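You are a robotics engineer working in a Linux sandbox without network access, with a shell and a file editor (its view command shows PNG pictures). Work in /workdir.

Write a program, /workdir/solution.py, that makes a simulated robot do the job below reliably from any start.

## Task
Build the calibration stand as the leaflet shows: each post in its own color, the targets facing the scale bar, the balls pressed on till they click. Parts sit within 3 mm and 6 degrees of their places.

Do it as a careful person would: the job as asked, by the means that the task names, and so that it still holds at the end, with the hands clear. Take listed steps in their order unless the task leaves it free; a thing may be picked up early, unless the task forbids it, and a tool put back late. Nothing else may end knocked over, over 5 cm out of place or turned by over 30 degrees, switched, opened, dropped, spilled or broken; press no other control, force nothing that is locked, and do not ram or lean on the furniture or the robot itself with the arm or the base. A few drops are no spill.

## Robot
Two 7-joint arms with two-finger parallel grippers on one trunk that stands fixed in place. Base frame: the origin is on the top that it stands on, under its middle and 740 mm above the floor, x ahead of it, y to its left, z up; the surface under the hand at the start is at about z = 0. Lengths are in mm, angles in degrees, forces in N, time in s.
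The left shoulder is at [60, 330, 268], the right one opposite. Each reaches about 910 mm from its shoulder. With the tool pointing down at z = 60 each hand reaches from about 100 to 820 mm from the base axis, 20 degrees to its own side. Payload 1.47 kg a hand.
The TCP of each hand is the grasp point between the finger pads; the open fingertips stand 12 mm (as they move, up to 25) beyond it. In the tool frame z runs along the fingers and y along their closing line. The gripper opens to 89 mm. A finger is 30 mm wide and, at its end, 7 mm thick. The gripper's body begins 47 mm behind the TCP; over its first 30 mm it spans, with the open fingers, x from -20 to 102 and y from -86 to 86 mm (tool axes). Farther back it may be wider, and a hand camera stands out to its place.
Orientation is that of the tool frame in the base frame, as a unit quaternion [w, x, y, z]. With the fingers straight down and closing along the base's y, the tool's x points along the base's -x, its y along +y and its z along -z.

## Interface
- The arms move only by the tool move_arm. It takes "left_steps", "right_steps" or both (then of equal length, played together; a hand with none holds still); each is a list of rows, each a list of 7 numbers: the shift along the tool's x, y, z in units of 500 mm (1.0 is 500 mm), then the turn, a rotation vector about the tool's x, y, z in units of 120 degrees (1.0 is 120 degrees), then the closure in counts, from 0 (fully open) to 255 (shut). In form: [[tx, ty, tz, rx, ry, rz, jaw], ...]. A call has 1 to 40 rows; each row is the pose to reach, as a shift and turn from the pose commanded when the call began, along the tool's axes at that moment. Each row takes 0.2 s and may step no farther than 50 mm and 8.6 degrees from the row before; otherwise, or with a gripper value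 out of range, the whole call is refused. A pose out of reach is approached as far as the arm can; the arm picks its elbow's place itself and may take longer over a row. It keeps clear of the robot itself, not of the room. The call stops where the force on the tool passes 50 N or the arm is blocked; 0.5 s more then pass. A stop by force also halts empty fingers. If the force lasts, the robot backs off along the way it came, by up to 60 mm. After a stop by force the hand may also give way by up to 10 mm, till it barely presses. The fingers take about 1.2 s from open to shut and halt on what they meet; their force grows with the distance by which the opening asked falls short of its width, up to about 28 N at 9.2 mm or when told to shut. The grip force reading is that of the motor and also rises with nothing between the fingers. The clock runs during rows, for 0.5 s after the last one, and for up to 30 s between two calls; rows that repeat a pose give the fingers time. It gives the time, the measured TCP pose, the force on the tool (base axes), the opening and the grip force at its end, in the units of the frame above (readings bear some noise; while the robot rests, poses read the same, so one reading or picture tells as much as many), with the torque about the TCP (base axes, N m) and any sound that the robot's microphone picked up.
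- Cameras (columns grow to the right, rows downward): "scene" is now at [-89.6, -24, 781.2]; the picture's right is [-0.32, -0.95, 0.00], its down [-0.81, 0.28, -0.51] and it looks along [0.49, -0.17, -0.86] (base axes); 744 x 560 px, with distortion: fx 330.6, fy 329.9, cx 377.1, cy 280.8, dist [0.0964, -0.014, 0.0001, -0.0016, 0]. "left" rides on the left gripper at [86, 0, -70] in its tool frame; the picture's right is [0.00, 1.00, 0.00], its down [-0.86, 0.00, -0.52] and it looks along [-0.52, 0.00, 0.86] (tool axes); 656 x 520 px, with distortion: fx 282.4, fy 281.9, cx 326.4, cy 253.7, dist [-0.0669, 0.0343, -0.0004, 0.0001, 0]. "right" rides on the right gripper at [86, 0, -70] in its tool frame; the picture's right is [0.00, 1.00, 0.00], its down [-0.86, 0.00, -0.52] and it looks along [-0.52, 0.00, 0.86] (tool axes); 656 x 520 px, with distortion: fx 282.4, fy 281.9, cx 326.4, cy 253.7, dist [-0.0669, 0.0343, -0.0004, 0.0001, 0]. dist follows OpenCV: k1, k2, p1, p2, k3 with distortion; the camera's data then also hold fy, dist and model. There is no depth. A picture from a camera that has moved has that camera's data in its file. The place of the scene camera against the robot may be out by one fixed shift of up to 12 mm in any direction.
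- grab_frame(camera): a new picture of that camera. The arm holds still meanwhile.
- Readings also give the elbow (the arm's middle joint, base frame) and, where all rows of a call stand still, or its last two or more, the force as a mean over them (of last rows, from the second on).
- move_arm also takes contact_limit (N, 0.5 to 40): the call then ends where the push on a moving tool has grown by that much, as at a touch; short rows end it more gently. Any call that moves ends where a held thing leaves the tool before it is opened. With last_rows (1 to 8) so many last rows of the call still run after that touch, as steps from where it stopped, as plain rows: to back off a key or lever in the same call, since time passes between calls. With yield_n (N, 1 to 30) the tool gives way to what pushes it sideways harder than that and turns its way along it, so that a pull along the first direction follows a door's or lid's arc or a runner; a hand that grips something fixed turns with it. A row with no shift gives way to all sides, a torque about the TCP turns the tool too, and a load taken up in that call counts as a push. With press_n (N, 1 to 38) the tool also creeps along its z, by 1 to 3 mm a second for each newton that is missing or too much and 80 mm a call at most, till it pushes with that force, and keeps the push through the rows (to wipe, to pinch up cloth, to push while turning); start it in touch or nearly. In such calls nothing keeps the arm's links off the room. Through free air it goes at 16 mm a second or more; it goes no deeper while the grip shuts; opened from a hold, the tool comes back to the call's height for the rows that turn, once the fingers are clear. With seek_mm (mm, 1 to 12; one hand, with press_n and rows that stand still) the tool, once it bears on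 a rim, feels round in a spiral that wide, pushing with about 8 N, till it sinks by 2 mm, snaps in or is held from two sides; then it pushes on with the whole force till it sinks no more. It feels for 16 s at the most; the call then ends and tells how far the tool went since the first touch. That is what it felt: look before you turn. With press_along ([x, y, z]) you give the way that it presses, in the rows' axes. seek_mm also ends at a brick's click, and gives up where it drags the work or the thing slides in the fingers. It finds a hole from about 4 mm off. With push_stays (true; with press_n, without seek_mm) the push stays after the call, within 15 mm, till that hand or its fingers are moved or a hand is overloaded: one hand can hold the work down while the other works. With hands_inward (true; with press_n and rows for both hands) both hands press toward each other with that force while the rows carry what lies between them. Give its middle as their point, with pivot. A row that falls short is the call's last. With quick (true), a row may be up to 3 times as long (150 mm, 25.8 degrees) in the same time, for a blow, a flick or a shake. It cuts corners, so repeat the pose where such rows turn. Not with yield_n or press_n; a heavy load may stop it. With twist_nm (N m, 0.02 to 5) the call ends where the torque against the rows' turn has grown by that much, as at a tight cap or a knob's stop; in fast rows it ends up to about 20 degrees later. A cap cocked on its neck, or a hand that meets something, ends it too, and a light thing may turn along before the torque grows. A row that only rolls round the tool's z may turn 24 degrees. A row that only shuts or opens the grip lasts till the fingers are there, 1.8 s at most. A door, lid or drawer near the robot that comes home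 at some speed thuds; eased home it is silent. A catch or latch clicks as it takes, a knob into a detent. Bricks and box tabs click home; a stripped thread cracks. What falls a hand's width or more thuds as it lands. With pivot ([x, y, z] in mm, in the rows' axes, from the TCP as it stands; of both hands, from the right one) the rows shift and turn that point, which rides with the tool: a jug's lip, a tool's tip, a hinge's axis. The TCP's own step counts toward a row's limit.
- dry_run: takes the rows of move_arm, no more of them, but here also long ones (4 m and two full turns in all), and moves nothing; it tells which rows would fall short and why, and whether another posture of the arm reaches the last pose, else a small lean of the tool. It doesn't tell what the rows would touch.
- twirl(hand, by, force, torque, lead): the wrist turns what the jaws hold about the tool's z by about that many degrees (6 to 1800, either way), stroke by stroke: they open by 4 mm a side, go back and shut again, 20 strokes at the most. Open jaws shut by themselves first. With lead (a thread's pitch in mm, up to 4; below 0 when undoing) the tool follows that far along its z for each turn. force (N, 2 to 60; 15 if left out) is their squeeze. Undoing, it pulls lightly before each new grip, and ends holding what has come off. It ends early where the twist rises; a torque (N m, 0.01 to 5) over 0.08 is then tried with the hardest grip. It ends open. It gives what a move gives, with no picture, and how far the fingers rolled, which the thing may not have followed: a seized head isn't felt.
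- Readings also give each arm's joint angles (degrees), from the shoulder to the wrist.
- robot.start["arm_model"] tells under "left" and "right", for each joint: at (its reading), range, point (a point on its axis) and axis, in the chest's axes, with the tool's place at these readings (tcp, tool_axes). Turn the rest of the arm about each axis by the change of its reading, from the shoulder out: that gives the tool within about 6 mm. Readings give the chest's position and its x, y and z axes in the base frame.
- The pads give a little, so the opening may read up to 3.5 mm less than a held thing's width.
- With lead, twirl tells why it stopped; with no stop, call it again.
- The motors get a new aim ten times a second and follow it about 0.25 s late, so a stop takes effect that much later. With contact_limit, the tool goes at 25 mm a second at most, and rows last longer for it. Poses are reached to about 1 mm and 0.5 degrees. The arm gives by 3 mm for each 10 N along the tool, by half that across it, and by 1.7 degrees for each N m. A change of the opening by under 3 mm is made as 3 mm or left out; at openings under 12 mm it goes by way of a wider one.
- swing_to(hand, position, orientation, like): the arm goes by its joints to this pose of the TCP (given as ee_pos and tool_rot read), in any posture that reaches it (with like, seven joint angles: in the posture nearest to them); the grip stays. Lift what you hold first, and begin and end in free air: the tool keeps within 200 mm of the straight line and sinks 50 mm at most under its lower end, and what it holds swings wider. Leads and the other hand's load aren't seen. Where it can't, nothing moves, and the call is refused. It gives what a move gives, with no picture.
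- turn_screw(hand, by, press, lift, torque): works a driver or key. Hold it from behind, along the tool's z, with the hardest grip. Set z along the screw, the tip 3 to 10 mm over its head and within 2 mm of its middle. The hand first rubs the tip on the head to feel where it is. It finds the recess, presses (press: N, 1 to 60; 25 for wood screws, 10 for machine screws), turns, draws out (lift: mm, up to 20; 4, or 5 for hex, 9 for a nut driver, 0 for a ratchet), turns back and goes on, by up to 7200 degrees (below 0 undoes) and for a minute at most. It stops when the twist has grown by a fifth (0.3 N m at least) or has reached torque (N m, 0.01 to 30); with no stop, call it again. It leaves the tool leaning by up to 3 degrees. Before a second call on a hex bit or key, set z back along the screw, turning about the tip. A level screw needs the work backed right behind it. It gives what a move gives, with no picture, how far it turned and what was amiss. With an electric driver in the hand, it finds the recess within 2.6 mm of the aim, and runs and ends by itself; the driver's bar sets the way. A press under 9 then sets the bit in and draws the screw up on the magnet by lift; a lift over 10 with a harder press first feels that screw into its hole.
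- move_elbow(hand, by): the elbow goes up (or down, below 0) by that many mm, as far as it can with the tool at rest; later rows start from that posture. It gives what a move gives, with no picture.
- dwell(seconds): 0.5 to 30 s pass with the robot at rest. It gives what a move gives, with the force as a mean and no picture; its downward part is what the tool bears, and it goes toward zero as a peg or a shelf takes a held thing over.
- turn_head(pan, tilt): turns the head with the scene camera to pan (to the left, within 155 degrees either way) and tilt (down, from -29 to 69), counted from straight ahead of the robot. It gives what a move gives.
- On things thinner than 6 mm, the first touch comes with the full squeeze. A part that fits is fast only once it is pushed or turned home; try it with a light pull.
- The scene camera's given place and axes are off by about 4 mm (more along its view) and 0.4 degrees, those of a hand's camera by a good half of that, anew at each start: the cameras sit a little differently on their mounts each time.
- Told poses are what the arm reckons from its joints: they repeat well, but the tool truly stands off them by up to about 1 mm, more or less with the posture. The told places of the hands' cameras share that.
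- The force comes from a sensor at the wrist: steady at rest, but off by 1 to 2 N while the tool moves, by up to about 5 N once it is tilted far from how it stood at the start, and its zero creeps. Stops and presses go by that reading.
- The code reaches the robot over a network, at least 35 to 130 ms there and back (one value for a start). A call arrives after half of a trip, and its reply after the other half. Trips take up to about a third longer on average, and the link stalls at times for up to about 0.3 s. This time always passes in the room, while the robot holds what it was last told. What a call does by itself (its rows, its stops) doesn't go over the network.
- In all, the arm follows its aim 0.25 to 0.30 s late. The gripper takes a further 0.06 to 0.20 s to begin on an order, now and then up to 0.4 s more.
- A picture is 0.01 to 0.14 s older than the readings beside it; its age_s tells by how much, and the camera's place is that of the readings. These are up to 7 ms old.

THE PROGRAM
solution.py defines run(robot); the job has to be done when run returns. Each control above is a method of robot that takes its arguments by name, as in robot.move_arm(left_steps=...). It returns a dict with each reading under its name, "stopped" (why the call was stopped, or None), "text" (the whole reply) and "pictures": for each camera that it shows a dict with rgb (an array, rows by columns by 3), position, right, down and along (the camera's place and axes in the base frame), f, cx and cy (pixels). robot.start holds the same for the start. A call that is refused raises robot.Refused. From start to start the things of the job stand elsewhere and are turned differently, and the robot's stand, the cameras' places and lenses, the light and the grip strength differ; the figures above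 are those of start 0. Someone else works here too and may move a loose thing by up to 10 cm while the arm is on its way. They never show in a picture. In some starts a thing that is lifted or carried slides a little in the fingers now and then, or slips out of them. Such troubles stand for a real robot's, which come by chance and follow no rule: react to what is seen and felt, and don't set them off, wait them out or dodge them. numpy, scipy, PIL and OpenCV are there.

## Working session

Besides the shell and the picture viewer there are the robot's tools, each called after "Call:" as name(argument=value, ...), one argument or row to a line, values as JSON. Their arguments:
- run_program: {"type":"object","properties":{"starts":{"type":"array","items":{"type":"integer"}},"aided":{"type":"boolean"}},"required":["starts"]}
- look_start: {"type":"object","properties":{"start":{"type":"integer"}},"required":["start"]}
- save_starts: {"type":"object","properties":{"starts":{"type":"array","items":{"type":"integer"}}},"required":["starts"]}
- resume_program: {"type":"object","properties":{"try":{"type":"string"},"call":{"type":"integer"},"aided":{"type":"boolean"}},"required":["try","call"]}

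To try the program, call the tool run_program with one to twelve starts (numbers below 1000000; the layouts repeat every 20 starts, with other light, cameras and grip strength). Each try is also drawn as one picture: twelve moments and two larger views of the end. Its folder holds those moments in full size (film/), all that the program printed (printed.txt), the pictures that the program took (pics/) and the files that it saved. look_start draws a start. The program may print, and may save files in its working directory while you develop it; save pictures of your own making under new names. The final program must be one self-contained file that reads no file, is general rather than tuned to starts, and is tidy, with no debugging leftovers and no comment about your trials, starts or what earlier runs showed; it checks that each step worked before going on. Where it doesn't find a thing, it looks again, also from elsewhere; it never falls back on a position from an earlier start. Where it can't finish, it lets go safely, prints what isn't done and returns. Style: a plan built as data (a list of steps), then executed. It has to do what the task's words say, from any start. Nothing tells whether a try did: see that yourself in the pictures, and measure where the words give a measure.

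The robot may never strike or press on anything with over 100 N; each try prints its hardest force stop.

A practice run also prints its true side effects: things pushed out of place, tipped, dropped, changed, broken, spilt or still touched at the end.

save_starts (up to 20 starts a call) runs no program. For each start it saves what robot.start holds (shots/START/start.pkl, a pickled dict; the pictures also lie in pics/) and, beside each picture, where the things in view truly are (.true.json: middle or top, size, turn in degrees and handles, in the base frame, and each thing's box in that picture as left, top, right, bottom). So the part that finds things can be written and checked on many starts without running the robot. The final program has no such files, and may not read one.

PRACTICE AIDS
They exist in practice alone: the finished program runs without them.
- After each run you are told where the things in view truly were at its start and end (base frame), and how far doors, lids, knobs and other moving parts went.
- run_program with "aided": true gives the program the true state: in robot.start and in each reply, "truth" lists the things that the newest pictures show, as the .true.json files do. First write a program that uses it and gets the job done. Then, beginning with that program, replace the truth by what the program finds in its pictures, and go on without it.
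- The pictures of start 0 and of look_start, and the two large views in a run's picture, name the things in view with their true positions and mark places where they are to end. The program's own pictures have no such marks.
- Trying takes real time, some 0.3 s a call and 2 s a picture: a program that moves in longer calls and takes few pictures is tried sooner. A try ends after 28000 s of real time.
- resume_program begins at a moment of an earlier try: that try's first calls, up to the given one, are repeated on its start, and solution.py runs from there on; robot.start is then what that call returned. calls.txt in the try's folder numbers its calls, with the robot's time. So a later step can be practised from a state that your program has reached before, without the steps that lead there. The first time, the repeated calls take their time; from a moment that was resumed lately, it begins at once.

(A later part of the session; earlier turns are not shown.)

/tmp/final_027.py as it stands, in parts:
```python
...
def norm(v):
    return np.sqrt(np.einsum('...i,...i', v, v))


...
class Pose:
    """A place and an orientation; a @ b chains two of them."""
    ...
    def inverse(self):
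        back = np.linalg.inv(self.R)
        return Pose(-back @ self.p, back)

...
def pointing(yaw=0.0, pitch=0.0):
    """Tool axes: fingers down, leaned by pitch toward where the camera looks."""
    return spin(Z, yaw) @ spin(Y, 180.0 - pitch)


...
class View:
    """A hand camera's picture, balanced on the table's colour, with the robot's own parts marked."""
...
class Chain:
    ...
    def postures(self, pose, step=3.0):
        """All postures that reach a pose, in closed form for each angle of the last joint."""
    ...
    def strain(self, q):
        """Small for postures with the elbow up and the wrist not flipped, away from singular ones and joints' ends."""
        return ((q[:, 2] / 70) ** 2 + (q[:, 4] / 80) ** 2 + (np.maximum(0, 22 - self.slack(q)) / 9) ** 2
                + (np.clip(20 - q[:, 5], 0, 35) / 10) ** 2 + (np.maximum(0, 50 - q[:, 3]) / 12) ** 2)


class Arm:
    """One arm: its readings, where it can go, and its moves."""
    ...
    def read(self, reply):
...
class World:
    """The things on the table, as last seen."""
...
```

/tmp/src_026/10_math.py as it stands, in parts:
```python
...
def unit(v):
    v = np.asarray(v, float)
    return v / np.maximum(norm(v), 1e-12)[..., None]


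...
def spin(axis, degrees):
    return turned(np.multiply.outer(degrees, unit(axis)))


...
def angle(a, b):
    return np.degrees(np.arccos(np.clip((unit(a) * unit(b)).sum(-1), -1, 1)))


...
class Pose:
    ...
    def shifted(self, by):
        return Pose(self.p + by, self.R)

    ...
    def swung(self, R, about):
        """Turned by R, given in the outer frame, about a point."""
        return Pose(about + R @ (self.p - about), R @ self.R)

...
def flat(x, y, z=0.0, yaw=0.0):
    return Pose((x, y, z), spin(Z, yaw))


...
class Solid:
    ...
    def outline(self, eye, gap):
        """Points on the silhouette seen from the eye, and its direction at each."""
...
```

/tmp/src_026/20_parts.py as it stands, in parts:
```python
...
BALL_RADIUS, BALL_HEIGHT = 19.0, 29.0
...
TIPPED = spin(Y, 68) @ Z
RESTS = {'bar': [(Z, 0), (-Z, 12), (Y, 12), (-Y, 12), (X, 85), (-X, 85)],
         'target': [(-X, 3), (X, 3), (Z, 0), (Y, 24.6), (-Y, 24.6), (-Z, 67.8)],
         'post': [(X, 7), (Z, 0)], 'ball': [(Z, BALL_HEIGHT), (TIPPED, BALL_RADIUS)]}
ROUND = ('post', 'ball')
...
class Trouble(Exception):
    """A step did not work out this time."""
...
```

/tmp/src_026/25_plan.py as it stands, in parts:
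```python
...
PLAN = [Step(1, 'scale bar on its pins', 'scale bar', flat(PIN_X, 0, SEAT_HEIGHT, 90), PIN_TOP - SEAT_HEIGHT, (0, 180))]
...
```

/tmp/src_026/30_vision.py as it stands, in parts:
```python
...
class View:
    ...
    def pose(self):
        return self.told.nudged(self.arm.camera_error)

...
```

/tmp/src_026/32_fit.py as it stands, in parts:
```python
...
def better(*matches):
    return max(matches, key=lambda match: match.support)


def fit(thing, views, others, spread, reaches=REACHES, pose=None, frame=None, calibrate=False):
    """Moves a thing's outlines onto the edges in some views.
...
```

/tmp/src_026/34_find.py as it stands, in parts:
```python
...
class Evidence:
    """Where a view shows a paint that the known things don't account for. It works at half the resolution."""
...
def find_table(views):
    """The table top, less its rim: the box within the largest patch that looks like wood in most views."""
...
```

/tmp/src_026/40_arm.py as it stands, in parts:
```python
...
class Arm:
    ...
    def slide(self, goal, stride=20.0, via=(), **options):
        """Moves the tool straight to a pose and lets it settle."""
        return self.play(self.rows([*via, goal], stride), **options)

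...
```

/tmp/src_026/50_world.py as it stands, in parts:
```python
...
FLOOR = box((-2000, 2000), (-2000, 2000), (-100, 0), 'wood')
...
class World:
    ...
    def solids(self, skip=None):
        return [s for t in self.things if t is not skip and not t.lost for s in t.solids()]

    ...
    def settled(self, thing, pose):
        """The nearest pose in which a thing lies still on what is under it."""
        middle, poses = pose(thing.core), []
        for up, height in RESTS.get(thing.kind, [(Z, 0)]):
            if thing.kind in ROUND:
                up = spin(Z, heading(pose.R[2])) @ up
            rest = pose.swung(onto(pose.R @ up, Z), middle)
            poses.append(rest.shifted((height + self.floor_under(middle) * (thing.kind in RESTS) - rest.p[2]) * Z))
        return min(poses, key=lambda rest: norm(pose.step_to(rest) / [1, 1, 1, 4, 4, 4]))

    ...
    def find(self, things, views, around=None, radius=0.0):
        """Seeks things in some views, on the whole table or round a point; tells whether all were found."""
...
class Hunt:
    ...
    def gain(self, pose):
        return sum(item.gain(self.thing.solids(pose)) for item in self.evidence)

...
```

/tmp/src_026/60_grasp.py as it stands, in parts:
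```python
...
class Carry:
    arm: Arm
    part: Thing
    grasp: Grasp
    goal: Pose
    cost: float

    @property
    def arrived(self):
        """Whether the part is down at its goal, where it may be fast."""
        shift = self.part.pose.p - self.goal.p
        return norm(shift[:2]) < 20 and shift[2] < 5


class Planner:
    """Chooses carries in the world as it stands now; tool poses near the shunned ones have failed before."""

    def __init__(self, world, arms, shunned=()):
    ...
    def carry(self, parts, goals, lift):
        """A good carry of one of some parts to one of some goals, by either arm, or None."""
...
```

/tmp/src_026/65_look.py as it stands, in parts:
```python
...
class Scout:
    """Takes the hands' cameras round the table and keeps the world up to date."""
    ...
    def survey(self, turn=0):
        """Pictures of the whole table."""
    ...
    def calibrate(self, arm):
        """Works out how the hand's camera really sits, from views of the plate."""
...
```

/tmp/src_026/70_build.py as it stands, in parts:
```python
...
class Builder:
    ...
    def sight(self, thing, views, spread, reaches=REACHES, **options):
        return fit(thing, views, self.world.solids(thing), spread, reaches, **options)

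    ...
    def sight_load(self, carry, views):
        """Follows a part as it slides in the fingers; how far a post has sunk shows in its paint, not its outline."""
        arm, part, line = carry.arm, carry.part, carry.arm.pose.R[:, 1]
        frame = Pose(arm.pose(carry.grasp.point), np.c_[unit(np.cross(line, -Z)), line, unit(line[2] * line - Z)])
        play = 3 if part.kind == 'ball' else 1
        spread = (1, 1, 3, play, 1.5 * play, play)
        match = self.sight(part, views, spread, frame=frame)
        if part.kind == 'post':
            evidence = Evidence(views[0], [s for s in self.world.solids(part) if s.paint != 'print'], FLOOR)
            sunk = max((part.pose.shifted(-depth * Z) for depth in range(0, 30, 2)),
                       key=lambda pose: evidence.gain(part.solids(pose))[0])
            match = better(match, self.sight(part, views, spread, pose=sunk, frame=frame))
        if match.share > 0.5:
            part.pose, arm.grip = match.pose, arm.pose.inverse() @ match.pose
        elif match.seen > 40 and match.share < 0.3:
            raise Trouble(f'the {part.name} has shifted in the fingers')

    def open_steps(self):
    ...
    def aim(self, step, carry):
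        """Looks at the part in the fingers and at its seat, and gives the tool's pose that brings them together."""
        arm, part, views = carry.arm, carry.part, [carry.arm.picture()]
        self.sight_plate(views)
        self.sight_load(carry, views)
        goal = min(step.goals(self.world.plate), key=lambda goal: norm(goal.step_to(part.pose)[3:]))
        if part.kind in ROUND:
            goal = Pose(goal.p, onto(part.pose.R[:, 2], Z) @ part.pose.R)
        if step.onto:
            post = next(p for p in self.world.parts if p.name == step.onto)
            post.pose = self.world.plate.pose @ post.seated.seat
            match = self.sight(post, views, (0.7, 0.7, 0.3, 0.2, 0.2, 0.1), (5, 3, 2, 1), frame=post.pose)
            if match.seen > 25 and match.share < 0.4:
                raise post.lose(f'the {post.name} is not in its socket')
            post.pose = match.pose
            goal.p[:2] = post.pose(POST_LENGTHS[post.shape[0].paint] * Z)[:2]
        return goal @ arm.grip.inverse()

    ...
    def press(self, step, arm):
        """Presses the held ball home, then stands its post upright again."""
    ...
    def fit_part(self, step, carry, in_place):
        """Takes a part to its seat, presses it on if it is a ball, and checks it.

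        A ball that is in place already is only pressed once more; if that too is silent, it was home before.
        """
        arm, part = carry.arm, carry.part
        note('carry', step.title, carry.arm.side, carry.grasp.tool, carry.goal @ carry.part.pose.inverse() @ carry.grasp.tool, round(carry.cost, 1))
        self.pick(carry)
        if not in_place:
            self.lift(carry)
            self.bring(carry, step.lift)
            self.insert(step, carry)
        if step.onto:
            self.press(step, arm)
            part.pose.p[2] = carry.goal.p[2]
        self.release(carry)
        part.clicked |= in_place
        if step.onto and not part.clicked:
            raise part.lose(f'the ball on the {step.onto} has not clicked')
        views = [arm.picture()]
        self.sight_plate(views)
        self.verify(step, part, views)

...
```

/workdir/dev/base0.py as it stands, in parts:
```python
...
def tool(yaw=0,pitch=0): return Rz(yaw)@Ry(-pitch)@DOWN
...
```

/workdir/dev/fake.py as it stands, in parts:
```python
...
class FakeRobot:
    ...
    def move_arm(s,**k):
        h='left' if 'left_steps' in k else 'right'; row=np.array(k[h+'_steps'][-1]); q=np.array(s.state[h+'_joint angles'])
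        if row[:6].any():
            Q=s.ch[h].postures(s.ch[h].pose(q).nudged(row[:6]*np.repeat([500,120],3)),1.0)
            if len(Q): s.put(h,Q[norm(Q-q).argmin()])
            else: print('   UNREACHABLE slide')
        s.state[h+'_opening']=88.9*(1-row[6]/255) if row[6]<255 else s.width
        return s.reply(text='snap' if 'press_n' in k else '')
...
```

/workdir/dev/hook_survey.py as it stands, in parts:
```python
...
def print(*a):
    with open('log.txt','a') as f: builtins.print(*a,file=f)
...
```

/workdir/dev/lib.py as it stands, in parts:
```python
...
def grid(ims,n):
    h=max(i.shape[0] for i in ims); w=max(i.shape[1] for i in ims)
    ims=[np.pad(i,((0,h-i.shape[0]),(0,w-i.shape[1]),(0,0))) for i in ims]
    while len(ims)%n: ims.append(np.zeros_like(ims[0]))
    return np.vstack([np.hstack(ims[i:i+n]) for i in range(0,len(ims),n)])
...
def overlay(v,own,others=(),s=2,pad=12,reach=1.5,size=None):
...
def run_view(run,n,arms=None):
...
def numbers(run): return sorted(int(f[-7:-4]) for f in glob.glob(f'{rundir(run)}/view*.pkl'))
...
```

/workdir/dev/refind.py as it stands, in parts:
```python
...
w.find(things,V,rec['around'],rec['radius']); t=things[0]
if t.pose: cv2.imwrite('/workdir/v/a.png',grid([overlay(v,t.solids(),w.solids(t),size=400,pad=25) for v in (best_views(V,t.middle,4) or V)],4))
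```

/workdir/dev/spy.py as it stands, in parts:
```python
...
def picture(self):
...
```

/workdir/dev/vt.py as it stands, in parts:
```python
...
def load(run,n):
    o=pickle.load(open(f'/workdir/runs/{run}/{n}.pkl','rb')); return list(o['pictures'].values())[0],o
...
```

```bash
cd /workdir; sed -n '372,436p' runs/028_start138/calls.txt | tr '\n' ';'; echo; ls runs/028_start138/pics | grep png | tail -22 | tr '\n' ' '; echo; grep -h -B3 -A3 'snap' runs/024_start113/log.txt | cut -c1-190 | head -30; grep -l 'has not clicked' runs/*/printed.txt
```

```text
372 700.8 s swing_to;373 702.4 s swing_to;374 704.1 s swing_to;375 705.2 s dwell;376 705.2 s grab_frame;377 708.1 s move_arm;378 708.2 s grab_frame;379 708.4 s dry_run;380 711.4 s move_arm;381 714.1 s move_arm;382 715.5 s move_arm;383 716.7 s move_arm;384 718.8 s move_arm;385 720.8 s move_arm;386 722.4 s move_arm;387 726.0 s move_arm;388 728.0 s swing_to;389 729.1 s dwell;390 730.9 s move_arm;391 731.0 s grab_frame;392 735.1 s swing_to;393 736.2 s dwell;394 736.2 s grab_frame;395 741.8 s swing_to;396 742.8 s swing_to;397 743.9 s dwell;398 744.0 s grab_frame;399 750.1 s move_arm;400 751.6 s swing_to;401 752.6 s dwell;402 752.7 s grab_frame;403 752.9 s dry_run;404 754.7 s move_arm;405 757.7 s move_arm;406 759.5 s move_arm;407 759.6 s grab_frame;408 762.3 s move_arm;409 763.5 s swing_to;410 764.5 s swing_to;411 767.5 s swing_to;412 768.6 s dwell;413 768.7 s grab_frame;414 771.7 s move_arm;415 771.8 s grab_frame;416 772.0 s dry_run;417 774.9 s move_arm;418 777.5 s move_arm;419 779.1 s move_arm;420 780.3 s move_arm;421 782.5 s move_arm;422 784.5 s move_arm;423 784.6 s grab_frame;424 787.1 s swing_to;425 788.2 s dwell;426 790.0 s move_arm;427 790.0 s grab_frame;428 795.2 s swing_to;429 796.3 s dwell;430 796.3 s grab_frame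;431 800.1 s swing_to;432 801.2 s dwell;433 801.3 s grab_frame;434 806.5 s swing_to;435 808.0 s swing_to;436 809.0 s dwell;
366_right.png 370_right.png 375_right.png 380_right.png 387_right.png 389_right.png 398_right.png 402_right.png 407_right.png 416_right.png 418_right.png 432_right.png 435_right.png 439_right.png 444_right.png 449_right.png 455_right.png 457_right.png 465_right.png 470_right.png 473_right.png 476_right.png 
sight red post #334 [309.6 184.8  18.6] z[ 0. -0.  1.] yaw-0.1 seen 45 share 0.96   moved [-0.1 -0.3 -0. ] [ 0.1 -0.  -0. ]
 [335] t626 move_ l {'contact_limit': 6} [310.9, 184.0, 129.8] F [-0.4, 0.0, 0.5] op 36.8  STOP:  row 12 : the force on the tool changed by as much as was asked  
insert [ 0.98 -0.28  1.22] [-0.4  0.   0.5] 
 [336] t629 move_ l {'press_n': 26} [315.2, 181.5, 127.0] F [-1.8, 2.2, 24.5] op 36.3  heard: snap 
press [ 5.4  -3.23 -1.59] [-1.8  2.2 24.5] True 
 [337] t631 move_ l  [311.0, 183.4, 126.8] F [0.6, -2.5, 21.0] op 36.3   
centre [-5.4   3.23  0.  ] [ 0.6 -2.5 21. ] 
--
sight blue post #362 [310.1  14.9  18.2] z[0. 0. 1.] yaw-0.2 seen 72 share 1.00   moved [ 0.1 -0.  -0. ] [-0.1 -0.   0. ]
 [363] t676 move_ r {'contact_limit': 6} [311.0, 17.2, 159.6] F [0.5, -0.8, 0.9] op 37.2  STOP:  row 12 : the force on the tool changed by as much as was asked  
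insert [0.68 1.73 0.79] [ 0.5 -0.8  0.9] 
 [364] t678 move_ r {'press_n': 26} [314.9, 21.5, 157.9] F [-0.1, -2.6, 25.6] op 37.2  heard: snap 
press [ 4.79  6.24 -0.92] [-0.1 -2.6 25.6] True 
 [365] t680 move_ r  [310.0, 16.6, 157.9] F [1.0, -0.1, 24.0] op 37.2   
centre [-4.79 -6.24  0.  ] [ 1.  -0.1 24. ] 
--
sight yellow post #387 [314.8 100.5  18.4] z[ 0. -0.  1.] yaw-0.1 seen 91 share 0.98   moved [0.3 0.  0. ] [0. 0. 0.]
 [388] t714 move_ r {'contact_limit': 6} [316.0, 102.5, 189.7] F [0.1, -0.6, 0.8] op 37.2  STOP:  row 12 : the force on the tool changed by as much as was asked  
insert [1.33 1.93 0.73] [ 0.1 -0.6  0.8] 
 [389] t717 move_ r {'press_n': 26} [319.4, 107.3, 187.7] F [0.2, -2.3, 26.6] op 37.2  heard: snap 
press [ 5.22  7.02 -1.26] [ 0.2 -2.3 26.6] True 
 [390] t719 move_ r  [314.2, 100.9, 187.8] F [0.5, 0.6, 24.2] op 37.2   
centre [-5.22 -7.02  0.  ] [ 0.5  0.6 24.2] 
runs/024_start111/printed.txt
runs/028_start138/printed.txt
```

```bash
cd /workdir && python3 - <<'E'
import glob,cv2,numpy as np
ims=[]
for n in (398,402,407,416,418,432,435,439,449,455,457,465):
    im=cv2.imread(f'runs/028_start138/pics/{n}_right.png'); c=cv2.resize(im,(410,325),interpolation=cv2.INTER_AREA)
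    cv2.putText(c,str(n),(5,20),0,0.7,(255,255,255),2); ims.append(c)
cv2.imwrite('v/s138.png',np.vstack([np.hstack(ims[i:i+4]) for i in (0,4,8)]))
E
sed -n '345,372p' runs/028_start138/calls.txt | tr '\n' ';'
```

```text
345 657.0 s swing_to;346 659.1 s swing_to;347 660.1 s dwell;348 660.2 s grab_frame;349 663.7 s move_arm;350 663.8 s grab_frame;351 664.0 s dry_run;352 666.8 s move_arm;353 669.5 s move_arm;354 671.1 s move_arm;355 672.3 s move_arm;356 674.3 s move_arm;357 676.4 s move_arm;358 676.7 s grab_frame;359 682.9 s swing_to;360 684.4 s swing_to;361 685.4 s dwell;362 685.5 s grab_frame;363 685.7 s dry_run;364 687.5 s move_arm;365 690.5 s move_arm;366 692.3 s move_arm;367 692.4 s grab_frame;368 695.1 s move_arm;369 696.4 s swing_to;370 697.4 s swing_to;371 699.1 s swing_to;372 700.8 s swing_to;
```

View /workdir/v/s138.png

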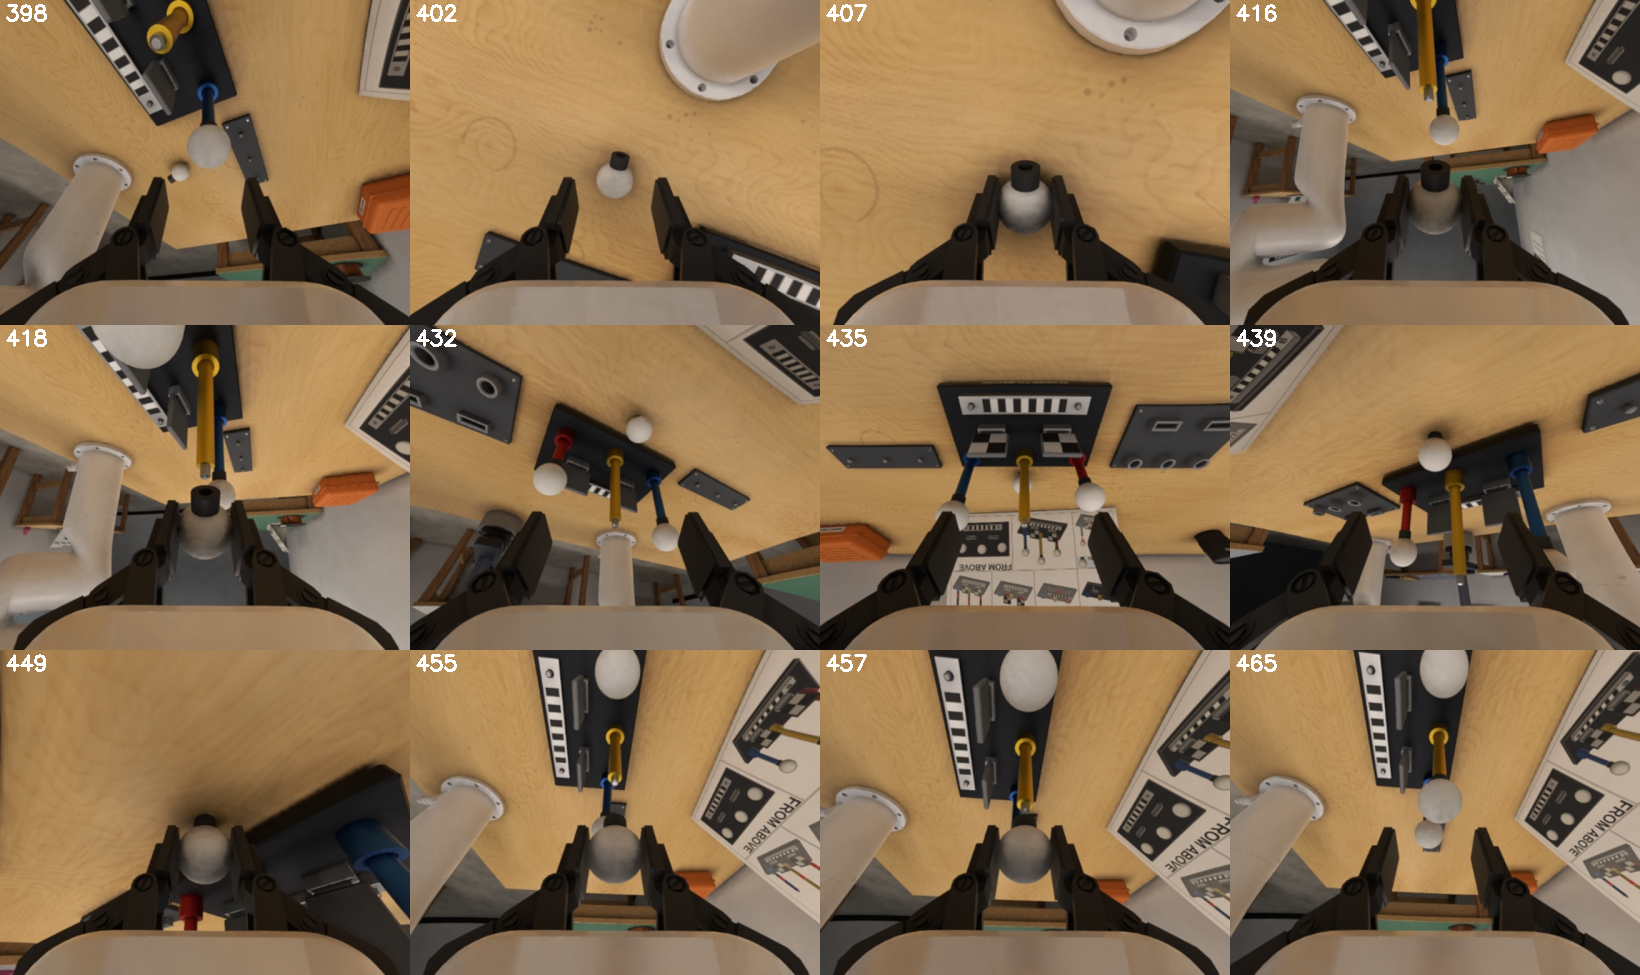

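```bash
cd /workdir && cat > solution.py <<'E'
import numpy as np
from scipy.spatial.transform import Rotation
def show(tag,r):
    print(tag,r['right_ee_pos'],r['right_tool_rot'],'F',r['right_force'],'op',r['right_opening'],r.get('stopped'),[l for l in r['text'].split('\n') if 'heard' in l])
def truth(r):
    T=r.get('truth') or []; T=T['things'] if isinstance(T,dict) else T
    for t in T:
        if 'yellow' in t['name'] or 'ball' in t['name']: print('  ',{k:v for k,v in t.items() if k in('name','centre','tilt','yaw','axes','up')})
def run(robot):
    show('start',robot.start)
    r=robot.grab_frame(camera='right'); truth(r)
    w,*xyz=robot.start['right_tool_rot']; R=Rotation.from_quat([*xyz,w]).as_matrix()
    r=robot.move_arm(right_steps=[[0.0]*6+[255]]*10,press_n=26,press_along=(-R[2]).tolist()); show('press',r)
    r=robot.grab_frame(camera='right'); truth(r)
E
```

```text
(no output)
```

Call:
resume_program(
  try="028_start138",
  call=380,
  aided=true,
)

```text
start 138: the program ran to its end; ended at 714 s after 3 calls; force stops 0; side effects: cs ball red is still touched; picture: runs/029_start138/film.png
truly, at the start (base frame, mm): blue post middle [380.0, 165.0, 64.0], turned -90.0 degrees; red post middle [380.0, 105.0, 49.0], turned -90.0 degrees; yellow post middle [380.0, 45.0, 79.0], turned -90.0 degrees; checkered target middle [310.0, 145.0, 43.0], turned -90.0 degrees; checkered target middle [310.0, 65.0, 43.0], turned -90.0 degrees; scale bar middle [308.0, -397.0, 6.0], turned -69.0 degrees; white ball middle [234.0, -326.0, 24.0], turned -175.0 degrees; white ball middle [464.0, -213.0, 24.0], turned -3.0 degrees; calibration plate middle [325.0, -150.0, 20.0], turned -90.0 degrees; leaflet middle [649.0, -126.0,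 133.0], turned -86.0 degrees
truly, at the end (base frame, mm): blue post middle [360.0, -235.0, 73.0], turned -137.0 degrees; red post middle [360.0, -65.0, 58.0], turned 147.0 degrees; yellow post middle [366.0, -147.0, 88.0], turned -56.0 degrees; checkered target middle [317.0, -102.0, 52.0], turned -91.0 degrees; checkered target middle [317.0, -198.0, 52.0], turned -90.0 degrees; scale bar middle [277.0, -150.0, 24.0], turned 90.0 degrees; white ball middle [370.0, -143.0, 174.0], turned 142.0 degrees; white ball middle [360.0, -235.0, 142.0], turned 111.0 degrees; white ball middle [360.0, -65.0, 112.0], turned -139.0 degrees; calibration plate middle [325.0, -150.0, 20.0], turned -90.0 degrees; leaflet middle [649.0, -126.0, 133.0], turned -86.0 degrees
start [368.3, -141.6, 185.8] [0.186, 0.753, 0.576, -0.256] F [-0.3, 0.7, 1.0] op 37.1 stopped in row 12 (right hand): the force on the tool changed by as much as was asked; the commanded pose now lies on the row's line, as far along as the tool got []
   {'name': 'yellow post', 'centre': [365.0, -150.0, 88.0], 'yaw': -57.0, 'tilt': 0}
   {'name': 'white ball', 'centre': [367.0, -146.0, 174.0], 'yaw': 137.0, 'tilt': 49}
   {'name': 'white ball', 'centre': [360.0, -235.0, 142.0], 'yaw': 111.0, 'tilt': 0}
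   {'name': 'white ball', 'centre': [360.0, -65.0, 112.0], 'yaw': -139.0, 'tilt': 0}
press [371.4, -138.9, 179.7] [0.188, 0.755, 0.576, -0.252] F [-0.2, -0.4, 23.1] op 36.3 None []
   {'name': 'yellow post', 'centre': [366.0, -147.0, 88.0], 'yaw': -56.0, 'tilt': 3}
   {'name': 'white ball', 'centre': [370.0, -143.0, 174.0], 'yaw': 142.0, 'tilt': 61}
   {'name': 'white ball', 'centre': [360.0, -235.0, 142.0], 'yaw': 111.0, 'tilt': 0}
   {'name': 'white ball', 'centre': [360.0, -65.0, 112.0], 'yaw': -139.0, 'tilt': 0}
```

```bash
cd /workdir && cat > solution.py <<'E'
def run(robot):
    r=robot.grab_frame(camera='right')
    print(robot.start['right_ee_pos'],robot.start['right_tool_rot'])
    T=r.get('truth') or []; T=T['things'] if isinstance(T,dict) else T
    for t in T:
        if 'ball' in t['name']: print('  ',{k:v for k,v in t.items() if k in('name','centre','tilt','yaw','size')})
E
cat dev/lib.py; python3 - <<'E'
import json,numpy as np
for n in (398,402,407,416,418):
    j=json.load(open(f'/workdir/runs/028_start138/pics/{n}_right.json')); print(n,{k:np.round(v,2).tolist() for k,v in j.items() if k in('position','along','down')})
E
```

```text
import sys,glob,pickle,json,time,types
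for f in sorted(glob.glob('/workdir/src/*.py')): exec(compile(open(f).read(),f,'exec'))
np.set_printoptions(precision=2,suppress=True,linewidth=170)
CAMERA_MOUNT = Pose((86, 0, -70), spin(Y, -31.1) @ spin(Z, 90))
class FakeArm:
    def __init__(s,side): s.side=side; s.camera_error=np.zeros(6); s.calibrated=False
def load_views(path,arms=None):
    arms=arms or {s:FakeArm(s) for s in ('left','right')}; out=[]
    for d in pickle.load(open(path,'rb')):
        v=View.__new__(View); v.__dict__.update(d); v.arm=arms[d['arm']]; v.told=Pose(*d['told']); v.tool=Pose(*d['tool']); v.told=v.tool@CAMERA_MOUNT if 'mount' not in d else v.told
        v.rgb=d['rgb'].astype(np.float32); v.fingers=finger_solids(v.opening); v.robot_range=np.where(v.hidden,0,np.inf).astype(np.float32); out.append(v)
    return out
def bgr(v,mask=False):
    im=np.clip((v.rgb*v.gain)[...,::-1],0,255).astype(np.uint8).copy()
    if mask:
        m=np.isfinite(v.robot_range)
        cs,_=cv2.findContours(m.astype(np.uint8),cv2.RETR_LIST,cv2.CHAIN_APPROX_NONE); cv2.drawContours(im,cs,-1,(255,0,255),1)
    return im
def grid(ims,n):
    h=max(i.shape[0] for i in ims); w=max(i.shape[1] for i in ims)
    ims=[np.pad(i,((0,h-i.shape[0]),(0,w-i.shape[1]),(0,0))) for i in ims]
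    while len(ims)%n: ims.append(np.zeros_like(ims[0]))
    return np.vstack([np.hstack(ims[i:i+n]) for i in range(0,len(ims),n)])
def old_view(run,name,arms):
    o=pickle.load(open(f'/workdir/runs/{run}/{name}.pkl','rb')); side,p=list(o['pictures'].items())[0]
    v=View.__new__(View); v.arm=arms[side]
    U,_,Vt=np.linalg.svd(np.array([p['right'],p['down'],p['along']]).T); v.told=Pose(p['position'],U@Vt)
    v.focal=np.array([p['f'],p['fy']]); v.centre=np.array([p['cx'],p['cy']]); v.lens=np.array(p['dist'],float); v.rgb=p['rgb'].astype(np.float32)
    v.tool=v.told@CAMERA_MOUNT.inverse(); v.opening=88.9; v.fingers=finger_solids(88.9)
    v.hidden=np.zeros(v.rgb.shape[:2],bool); v.hidden[440:]=True; v.hidden[370:,:200]=True; v.hidden[370:,450:]=True; v.balance(); v.o=o
    return v
def overlay(v,own,others=(),s=2,pad=12,reach=1.5,size=None):
    f=find_edges(v,own,list(others),reach)
    if f is None: return np.zeros((10,10,3),np.uint8)
    P,n,off,plain=f; uv=v.pixels(P)
    allp=v.pixels(np.vstack([q.outline(v.pose.p,3)[0] for q in own]))
    lo=np.clip(allp.min(0).astype(int)-pad,0,[600,480]); hi=np.clip(allp.max(0).astype(int)+pad,lo+10,[656,520])
    if size: s=size/max(hi-lo)
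    im=cv2.resize((255*np.clip((v.rgb*v.gain)[lo[1]:hi[1],lo[0]:hi[0],::-1]/255,0,1)**.75).astype(np.uint8),None,fx=s,fy=s,interpolation=cv2.INTER_CUBIC)
    for a,o,p in zip(((uv-lo+.5)*s-.5).round().astype(int),off,plain):
        cv2.circle(im,tuple(int(b) for b in a),1,(0,255,0) if abs(o)<1.2 and p>.15 else (0,0,255),-1)
    return im
def truth(start):
    out=[]
    for f in glob.glob(f'/workdir/shots/{start%20}/pics/*.true.json'):
        for t in json.load(open(f))['things']:
            if not any(t['name']==o['name'] and t['centre']==o['centre'] for o in out): out.append(t)
    return out
def rundir(run): return glob.glob(f'/workdir/runs/*{run}')[0]
def run_view(run,n,arms=None):
    d=pickle.load(open(f'{rundir(run)}/view{n:03d}.pkl','rb')); v=View.__new__(View); v.__dict__.update(d)
    v.arm=arms[d['arm']] if arms else FakeArm(d['arm'])
    if not arms: v.arm.camera_error=d['error']
    v.told=Pose(*d['told']); v.tool=Pose(*d['tool']); v.rgb=cv2.imdecode(d['jpg'],-1); v.gain=np.float32(d['gain']); v.fingers=finger_solids(v.opening)
    r=cv2.imdecode(d['robot_range'],-1); v.robot_range=np.where(r==255,np.inf,r*4.).astype(np.float16)
    w=World(); w.table=Solid('box',Pose(d['table'][0]),d['table'][1],'wood')
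    for t,(p,lost,seated) in zip(w.things,d['world']): t.pose=p and Pose(*p); t.lost=lost or not p; t.seated=None if seated is None else PLAN[seated]
    w.unseen=[]; v.w=w; v.load=None if d['load'] is None else w.things[d['load']]
    return v
def numbers(run): return sorted(int(f[-7:-4]) for f in glob.glob(f'{rundir(run)}/view*.pkl'))
def show(a):
    if isinstance(a,Pose): return f'{a.p.round(1)} z{a.R[:,2]} yaw{heading(a.R[:,0]):.1f}'
    if isinstance(a,Match): return f'{show(a.pose)} seen {a.seen} share {a.share:.2f}'
    if isinstance(a,Thing): return f'{a.name}'
    return str(a)
VERBOSE=False
def note(*a):
    if VERBOSE: print(*[show(x) for x in a])
def true_pose(t):
    c=np.array(t['centre'],float); n=t['name']
    if 'plate' in n: return 'plate',flat(c[0],c[1])
    if n=='leaflet': return n,flat(c[0],c[1],0,t['yaw']+90)@flat(-97,0)
    if n=='scale bar': return n,flat(c[0],c[1],c[2]-6,t['yaw'])
    if 'post' in n: return n,flat(c[0],c[1],t['foot_top_z'][0])
    if 'target' in n: return 'target',flat(c[0],c[1],t['foot_top_z'][0],t['yaw']+90)
    if 'ball' in n: return 'ball',flat(c[0],c[1],c[2]+5)
def replay(run,k):
    rec=pickle.load(open(f'{rundir(run)}/finds.pkl','rb'))[k]; arms={s:FakeArm(s) for s in('left','right')}
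    for s,e in rec['errors'].items(): arms[s].camera_error=e
    V=[run_view(run,n,arms) for n in rec['views']]; w=World(); w.table=Solid('box',Pose(rec['table'][0]),rec['table'][1],'wood')
    for t,(p,lost,seated) in zip(w.things,rec['world']): t.pose=p and Pose(*p); t.lost=lost; t.seated=None if seated is None else PLAN[seated]
    return w,[w.things[i] for i in rec['things']],V,rec
398 {'position': [396.0, -142.8, 260.8], 'down': [-0.28, -0.65, 0.7], 'along': [-0.28, -0.64, -0.71]}
402 {'position': [194.9, -396.1, 194.1], 'down': [0.93, 0.35, 0.12], 'along': [0.11, 0.05, -0.99]}
407 {'position': [191.3, -387.4, 128.6], 'down': [0.98, 0.15, 0.12], 'along': [0.12, 0.02, -0.99]}
416 {'position': [396.7, -34.8, 236.9], 'down': [-0.12, -0.24, 0.96], 'along': [-0.24, -0.94, -0.26]}
418 {'position': [396.8, -34.5, 203.8], 'down': [-0.09, -0.33, 0.94], 'along': [-0.25, -0.91, -0.34]}
```

Call:
resume_program(
  try="028_start138",
  call=361,
  aided=true,
)

```text
start 138: the program ran to its end; ended at 686 s after 1 calls; force stops 0; side effects: none; picture: runs/030_start138/film.png
truly, at the start (base frame, mm): blue post middle [380.0, 165.0, 64.0], turned -90.0 degrees; red post middle [380.0, 105.0, 49.0], turned -90.0 degrees; yellow post middle [380.0, 45.0, 79.0], turned -90.0 degrees; checkered target middle [310.0, 145.0, 43.0], turned -90.0 degrees; checkered target middle [310.0, 65.0, 43.0], turned -90.0 degrees; scale bar middle [308.0, -397.0, 6.0], turned -69.0 degrees; white ball middle [234.0, -326.0, 24.0], turned -175.0 degrees; white ball middle [464.0, -213.0, 24.0], turned -3.0 degrees; calibration plate middle [325.0, -150.0, 20.0], turned -90.0 degrees; leaflet middle [649.0, -126.0, 133.0], turned -86.0 degrees
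truly, at the end (base frame, mm): blue post middle [360.0, -235.0, 73.0], turned -137.0 degrees; red post middle [360.0, -65.0, 58.0], turned 147.0 degrees; yellow post middle [365.0, -150.0, 88.0], turned -57.0 degrees; checkered target middle [317.0, -102.0, 52.0], turned -91.0 degrees; checkered target middle [317.0, -198.0, 52.0], turned -90.0 degrees; scale bar middle [277.0, -150.0, 24.0], turned 90.0 degrees; white ball middle [232.0, -381.0, 20.0], turned -67.0 degrees; white ball middle [360.0, -235.0, 142.0], turned 111.0 degrees; white ball middle [360.0, -65.0, 112.0], turned -139.0 degrees; calibration plate middle [325.0, -150.0, 20.0], turned -90.0 degrees
[241.4, -378.7, 95.0] [-0.206, -0.175, 0.962, -0.037]
   {'name': 'white ball', 'centre': [232.0, -381.0, 20.0], 'size': [38.0, 38.0, 48.0], 'yaw': -67.0, 'tilt': 110}
   {'name': 'white ball', 'centre': [360.0, -65.0, 112.0], 'size': [38.0, 38.0, 48.0], 'yaw': -139.0, 'tilt': 0}
```

```bash
cd /workdir && cp /tmp/final_027.py solution.py && cat dev/regress.py && cat > /tmp/t138.py <<'E'
exec(open('/workdir/dev/lib.py').read())
class FR:
    def __init__(s,st): s.start=pickle.load(open(f'/workdir/shots/{st}/start.pkl','rb'))
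def make_arms(st):
    w=World(); r=FR(st); arms=[Arm(r,s,w) for s in('left','right')]; arms[0].other,arms[1].other=arms[::-1]
    for a in arms:
        side=np.sign(a.chain.shoulder[1]); q=a.chain.postures(Pose((100,700*side,400),pointing(-90*side))); a.posture=a.rest=q[a.chain.strain(q).argmin()]
    return w,dict(zip(('left','right'),arms))
def pic_view(run,n,arms,opening=88.9):
    f=glob.glob(f'/workdir/runs/{run}/pics/{n:03d}_*.png')[0]; j=json.load(open(f[:-4]+'.json')); arm=arms[f.split('_')[-1][:-4]]
    j['rgb']=cv2.imread(f)[...,::-1]; cam=Pose(j['position'],Rotation.from_matrix(np.array([j['right'],j['down'],j['along']]).T).as_matrix())
    arm.pose=cam@arm.mount.inverse(); q=arm.chain.postures(arm.pose); arm.posture=q[arm.chain.strain(q).argmin()]; arm.opening=opening
    v=View(j,arm); v.number=n; arm.posture=arm.rest; return v
E
python3 - <<'E'
import glob,json,numpy as np
for f in sorted(glob.glob('/workdir/runs/028_start138/pics/3[0-9]*.json')):
    j=json.load(open(f)); p=np.array(j['position']); a=np.array(j['along']); d=np.array([232,-381,19])-p
    print(f[-14:-5],p.round(),round(np.linalg.norm(d)),round(np.degrees(np.arccos(d@a/np.linalg.norm(d)))))
E
```

```text
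exec(open('/workdir/dev/lib.py').read())
# usage: regress.py [-kind] run...  replays all finds, prints differences from what was recorded
args=sys.argv[1:]; late='-late' in args; args=[a for a in args if a[0]!='-']
LAST={}; CAND={}
def note(*a):
    if a[0]=='found': LAST[a[1]]=(a[2],CAND[id(a[2])])
    if a[0].strip()=='candidate': CAND[id(a[2])]=a[4]
for run in args:
    recs=pickle.load(open(f'{rundir(run)}/finds.pkl','rb')); t0=time.time(); out=[]; shares=[]
    for k,rec in enumerate(recs):
        if late and k<11 or k>13 and '25' in run and not late: continue
        w,things,V,rec=replay(run,k); w.find(things,V,rec['around'],rec['radius'])
        was=[(t.name,Pose(*r)) for t,r in zip(things,rec['result']) if r]
        for t in things:
            c=[p for n,p in was if n==t.name]
            if t.lost:
                if len(c)>sum(1 for o in things if o.name==t.name and not o.lost): out.append(f'{k}:{t.name} LOST')
                continue
            m=LAST.get(t)
            if m and rec['radius']==40: shares.append(f'{t.name[:3]}{m[0].share*100:.0f}/{m[1]*100:.0f}')
            if not c: out.append(f'{k}:{t.name} NEW {show(t.pose)} {m and m[0].share:.2f}'); continue
            p=min(c,key=lambda p:norm(p(t.core)-t.middle)); d=norm(p(t.core)-t.middle)
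            a=angle(p.R[:,2],t.pose.R[:,2]) if t.kind not in('target',) else norm(p.step_to(t.pose)[3:])
            if d>2+3*(t.kind not in RESTS) or a>6: out.append(f'{k}:{t.name} d{d:.0f} a{a:.0f} {show(t.pose)} {m and m[0].share:.2f}')
    print(run,f'{time.time()-t0:.0f}s',*shares,flush=True)
    for o in out: print('    ',o,flush=True)
/300_left [ 419. -124.  220.] 376 67
/302_left [ 420. -125.  176.] 354 72
/307_left [ 418. -124.  214.] 373 67
316_right [ 422. -138.  175.] 346 56
321_right [ 422. -138.  110.] 322 64
330_right [443. -87. 258.] 434 51
332_right [444. -87. 216.] 413 55
341_right [441. -90. 246.] 424 52
345_right [ 335. -325.  155.] 179 19
350_right [ 336. -325.   90.] 137 26
360_right [ 364. -189.  260.] 335 4
363_right [ 430. -435.  259.] 316 12
366_right [ 343. -437.  188.] 209 10
370_right [ 315. -245.  156.] 210 10
375_right [ 161. -548.  156.] 227 40
380_right [ 161. -548.   90.] 195 49
387_right [ 401. -143.  268.] 384 10
389_right [ 401. -140.  230.] 362 13
398_right [ 396. -143.  261.] 377 10
```

```bash
cd /workdir && python3 - <<'E'
import re
p='src/50_world.py'; s=open(p).read()
old='''        """The nearest pose in which a thing lies still on what is under it."""
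        middle, poses = pose(thing.core), []
        for up, height in RESTS.get(thing.kind, [(Z, 0)]):
'''
new='''        """The nearest pose in which a thing lies still on what is under it; a ball's collar may stay in the air."""
        middle, poses, rests = pose(thing.core), [], RESTS.get(thing.kind, [(Z, 0)])
        if thing.kind == 'ball' and pose.R[2, 2] < TIPPED[2]:
            rests = [(spin(Y, angle(pose.R[2], Z)) @ Z, BALL_RADIUS)]
        for up, height in rests:
'''
assert old in s; open(p,'w').write(s.replace(old,new))
E
export OMP_NUM_THREADS=1 OPENBLAS_NUM_THREADS=1
cat > /tmp/a.py <<'E'
exec(open('/tmp/t138.py').read())
w,arms=make_arms(18); w.unseen=[]
w.plate.pose,w.plate.lost=flat(325,-150),False
V=[pic_view('028_start138',n,arms) for n in (366,370)]
ball=w.parts[1]
for k in range(6):
    ball.pose=None; w.find([ball],V,np.array([232,-381,19.]),40); print(show(ball.pose),'tilt',angle(ball.pose.R[:,2],Z).round())
cv2.imwrite('/workdir/v/a.png',grid([overlay(v,ball.solids(),size=350) for v in V],2))
E
python3 /tmp/a.py; git -C /workdir status 2>/dev/null | head -1; grep -l 'ball slipped' runs/0[12]*/log.txt | tr '\n' ' '
```

```text
[ 235.9 -380.7   17.4] z[ 0.93  0.14 -0.34] yaw93.2 tilt 110.0
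[ 235.9 -380.8   17.4] z[ 0.93  0.14 -0.34] yaw96.3 tilt 110.0
[ 235.8 -380.8   17.4] z[ 0.93  0.14 -0.34] yaw68.2 tilt 110.0
[ 235.9 -380.8   17.4] z[ 0.93  0.14 -0.34] yaw83.3 tilt 110.0
[ 235.9 -380.8   17.4] z[ 0.93  0.14 -0.34] yaw-50.0 tilt 110.0
[ 235.9 -380.8   17.4] z[ 0.93  0.14 -0.34] yaw80.5 tilt 110.0
runs/015_start37/log.txt runs/018_start62/log.txt runs/024_start106/log.txt runs/024_start111/log.txt 
```

```bash
cd /workdir && python3 - <<'E'
p='src/70_build.py'; s=open(p).read()
old='''        if match.share > 0.5:
            part.pose, arm.grip = match.pose, arm.pose.inverse() @ match.pose
        elif match.seen > 40'''
new='''        if part.kind == 'ball':
            match = self.check_collar(arm, views, match)
        if match.share > 0.5:
            part.pose, arm.grip = match.pose, arm.pose.inverse() @ match.pose
        elif match.seen > 40'''
cat=None
E
export OMP_NUM_THREADS=1 OPENBLAS_NUM_THREADS=1
cat > /tmp/b.py <<'E'
exec(open('/tmp/t138.py').read())
def trial(v,w,part,pose):
    line=v.tool.R[:,1]; frame=Pose(pose.p,np.c_[unit(np.cross(line,-Z)),line,unit(line[2]*line-Z)]); spread=(1,1,3,3,4.5,3)
    others=w.solids(part)
    m=fit(part,[v],others,spread,pose=pose,frame=frame)
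    ev=Evidence(v,[s for s in others if s.paint!='print'],FLOOR)
    poses=[m.pose.swung(spin(line,r),m.pose.p) for r in range(-60,61,10)]
    g=[ev.gain(part.solids(p))[0] for p in poses]
    t=fit(part,[v],others,spread,pose=poses[int(np.argmax(g))],frame=frame)
    return m,t,ev.gain(part.solids(m.pose))[0],ev.gain(part.solids(t.pose))[0]
if __name__=='__main__':
  rows=[]
  for d in sorted(glob.glob('/workdir/runs/02[14]_*'))[::2]:
    run=d.split('/')[-1]
    if run.endswith('111'): continue
    for n in numbers(run)[-24:]:
        v=run_view(run,n)
        if not(v.load and v.load.kind=='ball'): continue
        part=v.load; true=trial(v,v.w,part,part.pose)[0].pose; row=[]
        for r in (0,-40,40):
            m,t,g0,g1=trial(v,v.w,part,true.swung(spin(v.tool.R[:,1],r),true.p))
            row+=[angle(m.pose.R[:,2],true.R[:,2]),angle(t.pose.R[:,2],true.R[:,2]),m.support,t.support,g0,g1]
        rows.append([int(run.split('start')[1]),n]+row)
  pickle.dump(np.array(rows),open('/tmp/rows.pkl','wb'))
E
time python3 /tmp/b.py; python3 - <<'E'
import pickle,numpy as np
np.set_printoptions(precision=0,suppress=True,linewidth=200)
R=pickle.load(open('/tmp/rows.pkl','rb')); print(len(R))
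z=R[:,2:8]; print('false twins'); print(R[z[:,1]>12][:,:8])
for k,nm in ((8,'-40'),(14,'+40')):
    a=R[:,k:k+6]; print(nm,'plain ok',(a[:,0]<12).sum(),'twin ok',(a[:,1]<12).sum(),'support gain pct',np.percentile((a[:,3]-a[:,2])[a[:,1]<12],[5,25,50,75]),'paint gain pct',np.percentile((a[:,5]-a[:,4])[a[:,1]<12],[5,25,50,75]))
E
```

```text
74
false twins
[[ 106.  328.    0.   43.   88.  -16.    0.    0.]
 [ 106.  330.    0.   44.   90.  -19.    0.    0.]
 [ 108.  298.    0.   24.   59.   52. 1127. 1165.]]
-40 plain ok 2 twin ok 69 support gain pct [10. 20. 26. 37.] paint gain pct [ 36.  60.  75. 139.]
+40 plain ok 15 twin ok 72 support gain pct [-1. 20. 41. 63.] paint gain pct [ -2.  56. 127. 160.]
real	1m22.877s
user	1m18.369s
sys	0m4.163s
```

```bash
cd /workdir && python3 - <<'E'
p='src/70_build.py'; s=open(p).read()
def rep(old,new):
    global s
    assert s.count(old)==1,old; s=s.replace(old,new)
rep('''        """Follows a part as it slides in the fingers; how far a post has sunk shows in its paint, not its outline."""
''','''        """Follows a part as it slides in the fingers; how far a post has sunk or a ball rolled shows in its paint."""
''')
rep('''        if part.kind == 'post':
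            evidence = Evidence(views[0], [s for s in self.world.solids(part) if s.paint != 'print'], FLOOR)
            sunk = max((part.pose.shifted(-depth * Z) for depth in range(0, 30, 2)),
                       key=lambda pose: evidence.gain(part.solids(pose))[0])
            match = better(match, self.sight(part, views, spread, pose=sunk, frame=frame))
''','''        if part.kind in ROUND:
            evidence = Evidence(views[0], [s for s in self.world.solids(part) if s.paint != 'print'], FLOOR)
            sunk = [part.pose.shifted(-depth * Z) for depth in range(0, 30, 2)]
            rolled = [match.pose.swung(spin(line, roll), match.pose.p) for roll in (0, -20, 20, -40, 40, -60, 60)]
            slid = max(sunk if part.kind == 'post' else rolled, key=lambda pose: evidence.gain(part.solids(pose))[0])
            match = better(match, self.sight(part, views, spread, pose=slid, frame=frame))
''')
rep('''        elif match.seen > 40 and match.share < 0.3:
            raise Trouble(f'the {part.name} has shifted in the fingers')
''','''        if match.seen > 40 and match.share < 0.3 or carry.askew:
            raise Trouble(f'the {part.name} has shifted in the fingers')
''')
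rep('''            self.press(step, arm)
            part.pose.p[2] = carry.goal.p[2]
''','''            self.press(step, arm)
            if not (part.clicked or in_place):
                self.sight_load(carry, [arm.picture()])
            part.pose.p[2] = carry.goal.p[2]
''')
open(p,'w').write(s)
p='src/60_grasp.py'; s=open(p).read()
rep('''    @property
    def arrived(self):
        """Whether the part is down at its goal, where it may be fast."""
        shift = self.part.pose.p - self.goal.p
        return norm(shift[:2]) < 20 and shift[2] < 5
''','''    @property
    def askew(self):
        return angle(self.part.pose.R[:, 2], self.goal.R[:, 2]) > 25

    @property
    def arrived(self):
        """Whether the part is down at its goal, where it may be fast."""
        shift = self.part.pose.p - self.goal.p
        return norm(shift[:2]) < 20 and shift[2] < 5 and not self.askew
''')
open(p,'w').write(s)
E
cat > dev/h138.py <<'E'


def get_bearings(self):
    w=self.world
    for arm in self.arms:
        arm.slide(arm.pose.shifted(max(0, 340 - arm.pose.p[2]) * Z), 40, contact_limit=15)
    def put(t,p): t.pose,t.lost=p,False
    put(w.plate,flat(325,-150)); put(w.leaflet,flat(649,-126,0,4)@flat(-97,0)); put(w.rack,flat(345,105))
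    for step in PLAN[:-1]:
        t=next(t for t in w.parts if t.name==step.part and not t.seated); put(t,w.plate.pose@step.seat); t.seated=step; t.clicked=bool(step.onto)
    w.unseen=[]; self.views=[]; self.survey(); w.table=find_table(self.views); w.find([w.strip],self.views)
    for arm in self.arms[::-1]: self.calibrate(arm)
    next(t for t in w.parts if t.lost).pose=flat(236,-381,19)
    self.ready=True
Scout.get_bearings=get_bearings
E
./build.sh dev/spy.py dev/h138.py
```

```text
2274 solution.py
```

Call:
resume_program(
  try="028_start138",
  call=361,
  aided=true,
)

```text
start 138: the program ran to its end; ended at 890 s after 123 calls; force stops 0; side effects: none; picture: runs/031_start138/film.png
truly, at the start (base frame, mm): blue post middle [380.0, 165.0, 64.0], turned -90.0 degrees; red post middle [380.0, 105.0, 49.0], turned -90.0 degrees; yellow post middle [380.0, 45.0, 79.0], turned -90.0 degrees; checkered target middle [310.0, 145.0, 43.0], turned -90.0 degrees; checkered target middle [310.0, 65.0, 43.0], turned -90.0 degrees; scale bar middle [308.0, -397.0, 6.0], turned -69.0 degrees; white ball middle [234.0, -326.0, 24.0], turned -175.0 degrees; white ball middle [464.0, -213.0, 24.0], turned -3.0 degrees; calibration plate middle [325.0, -150.0, 20.0], turned -90.0 degrees; leaflet middle [649.0, -126.0, 133.0], turned -86.0 degrees
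truly, at the end (base frame, mm): blue post middle [360.0, -235.0, 73.0], turned -137.0 degrees; red post middle [360.0, -65.0, 58.0], turned 147.0 degrees; yellow post middle [365.0, -150.0, 88.0], turned -56.0 degrees; checkered target middle [317.0, -102.0, 52.0], turned -91.0 degrees; checkered target middle [317.0, -198.0, 52.0], turned -90.0 degrees; scale bar middle [277.0, -150.0, 24.0], turned 90.0 degrees; white ball middle [365.0, -150.0, 172.0], turned -175.0 degrees; white ball middle [360.0, -235.0, 142.0], turned 111.0 degrees; white ball middle [360.0, -65.0, 112.0], turned -139.0 degrees
The stand is built and checked.
```

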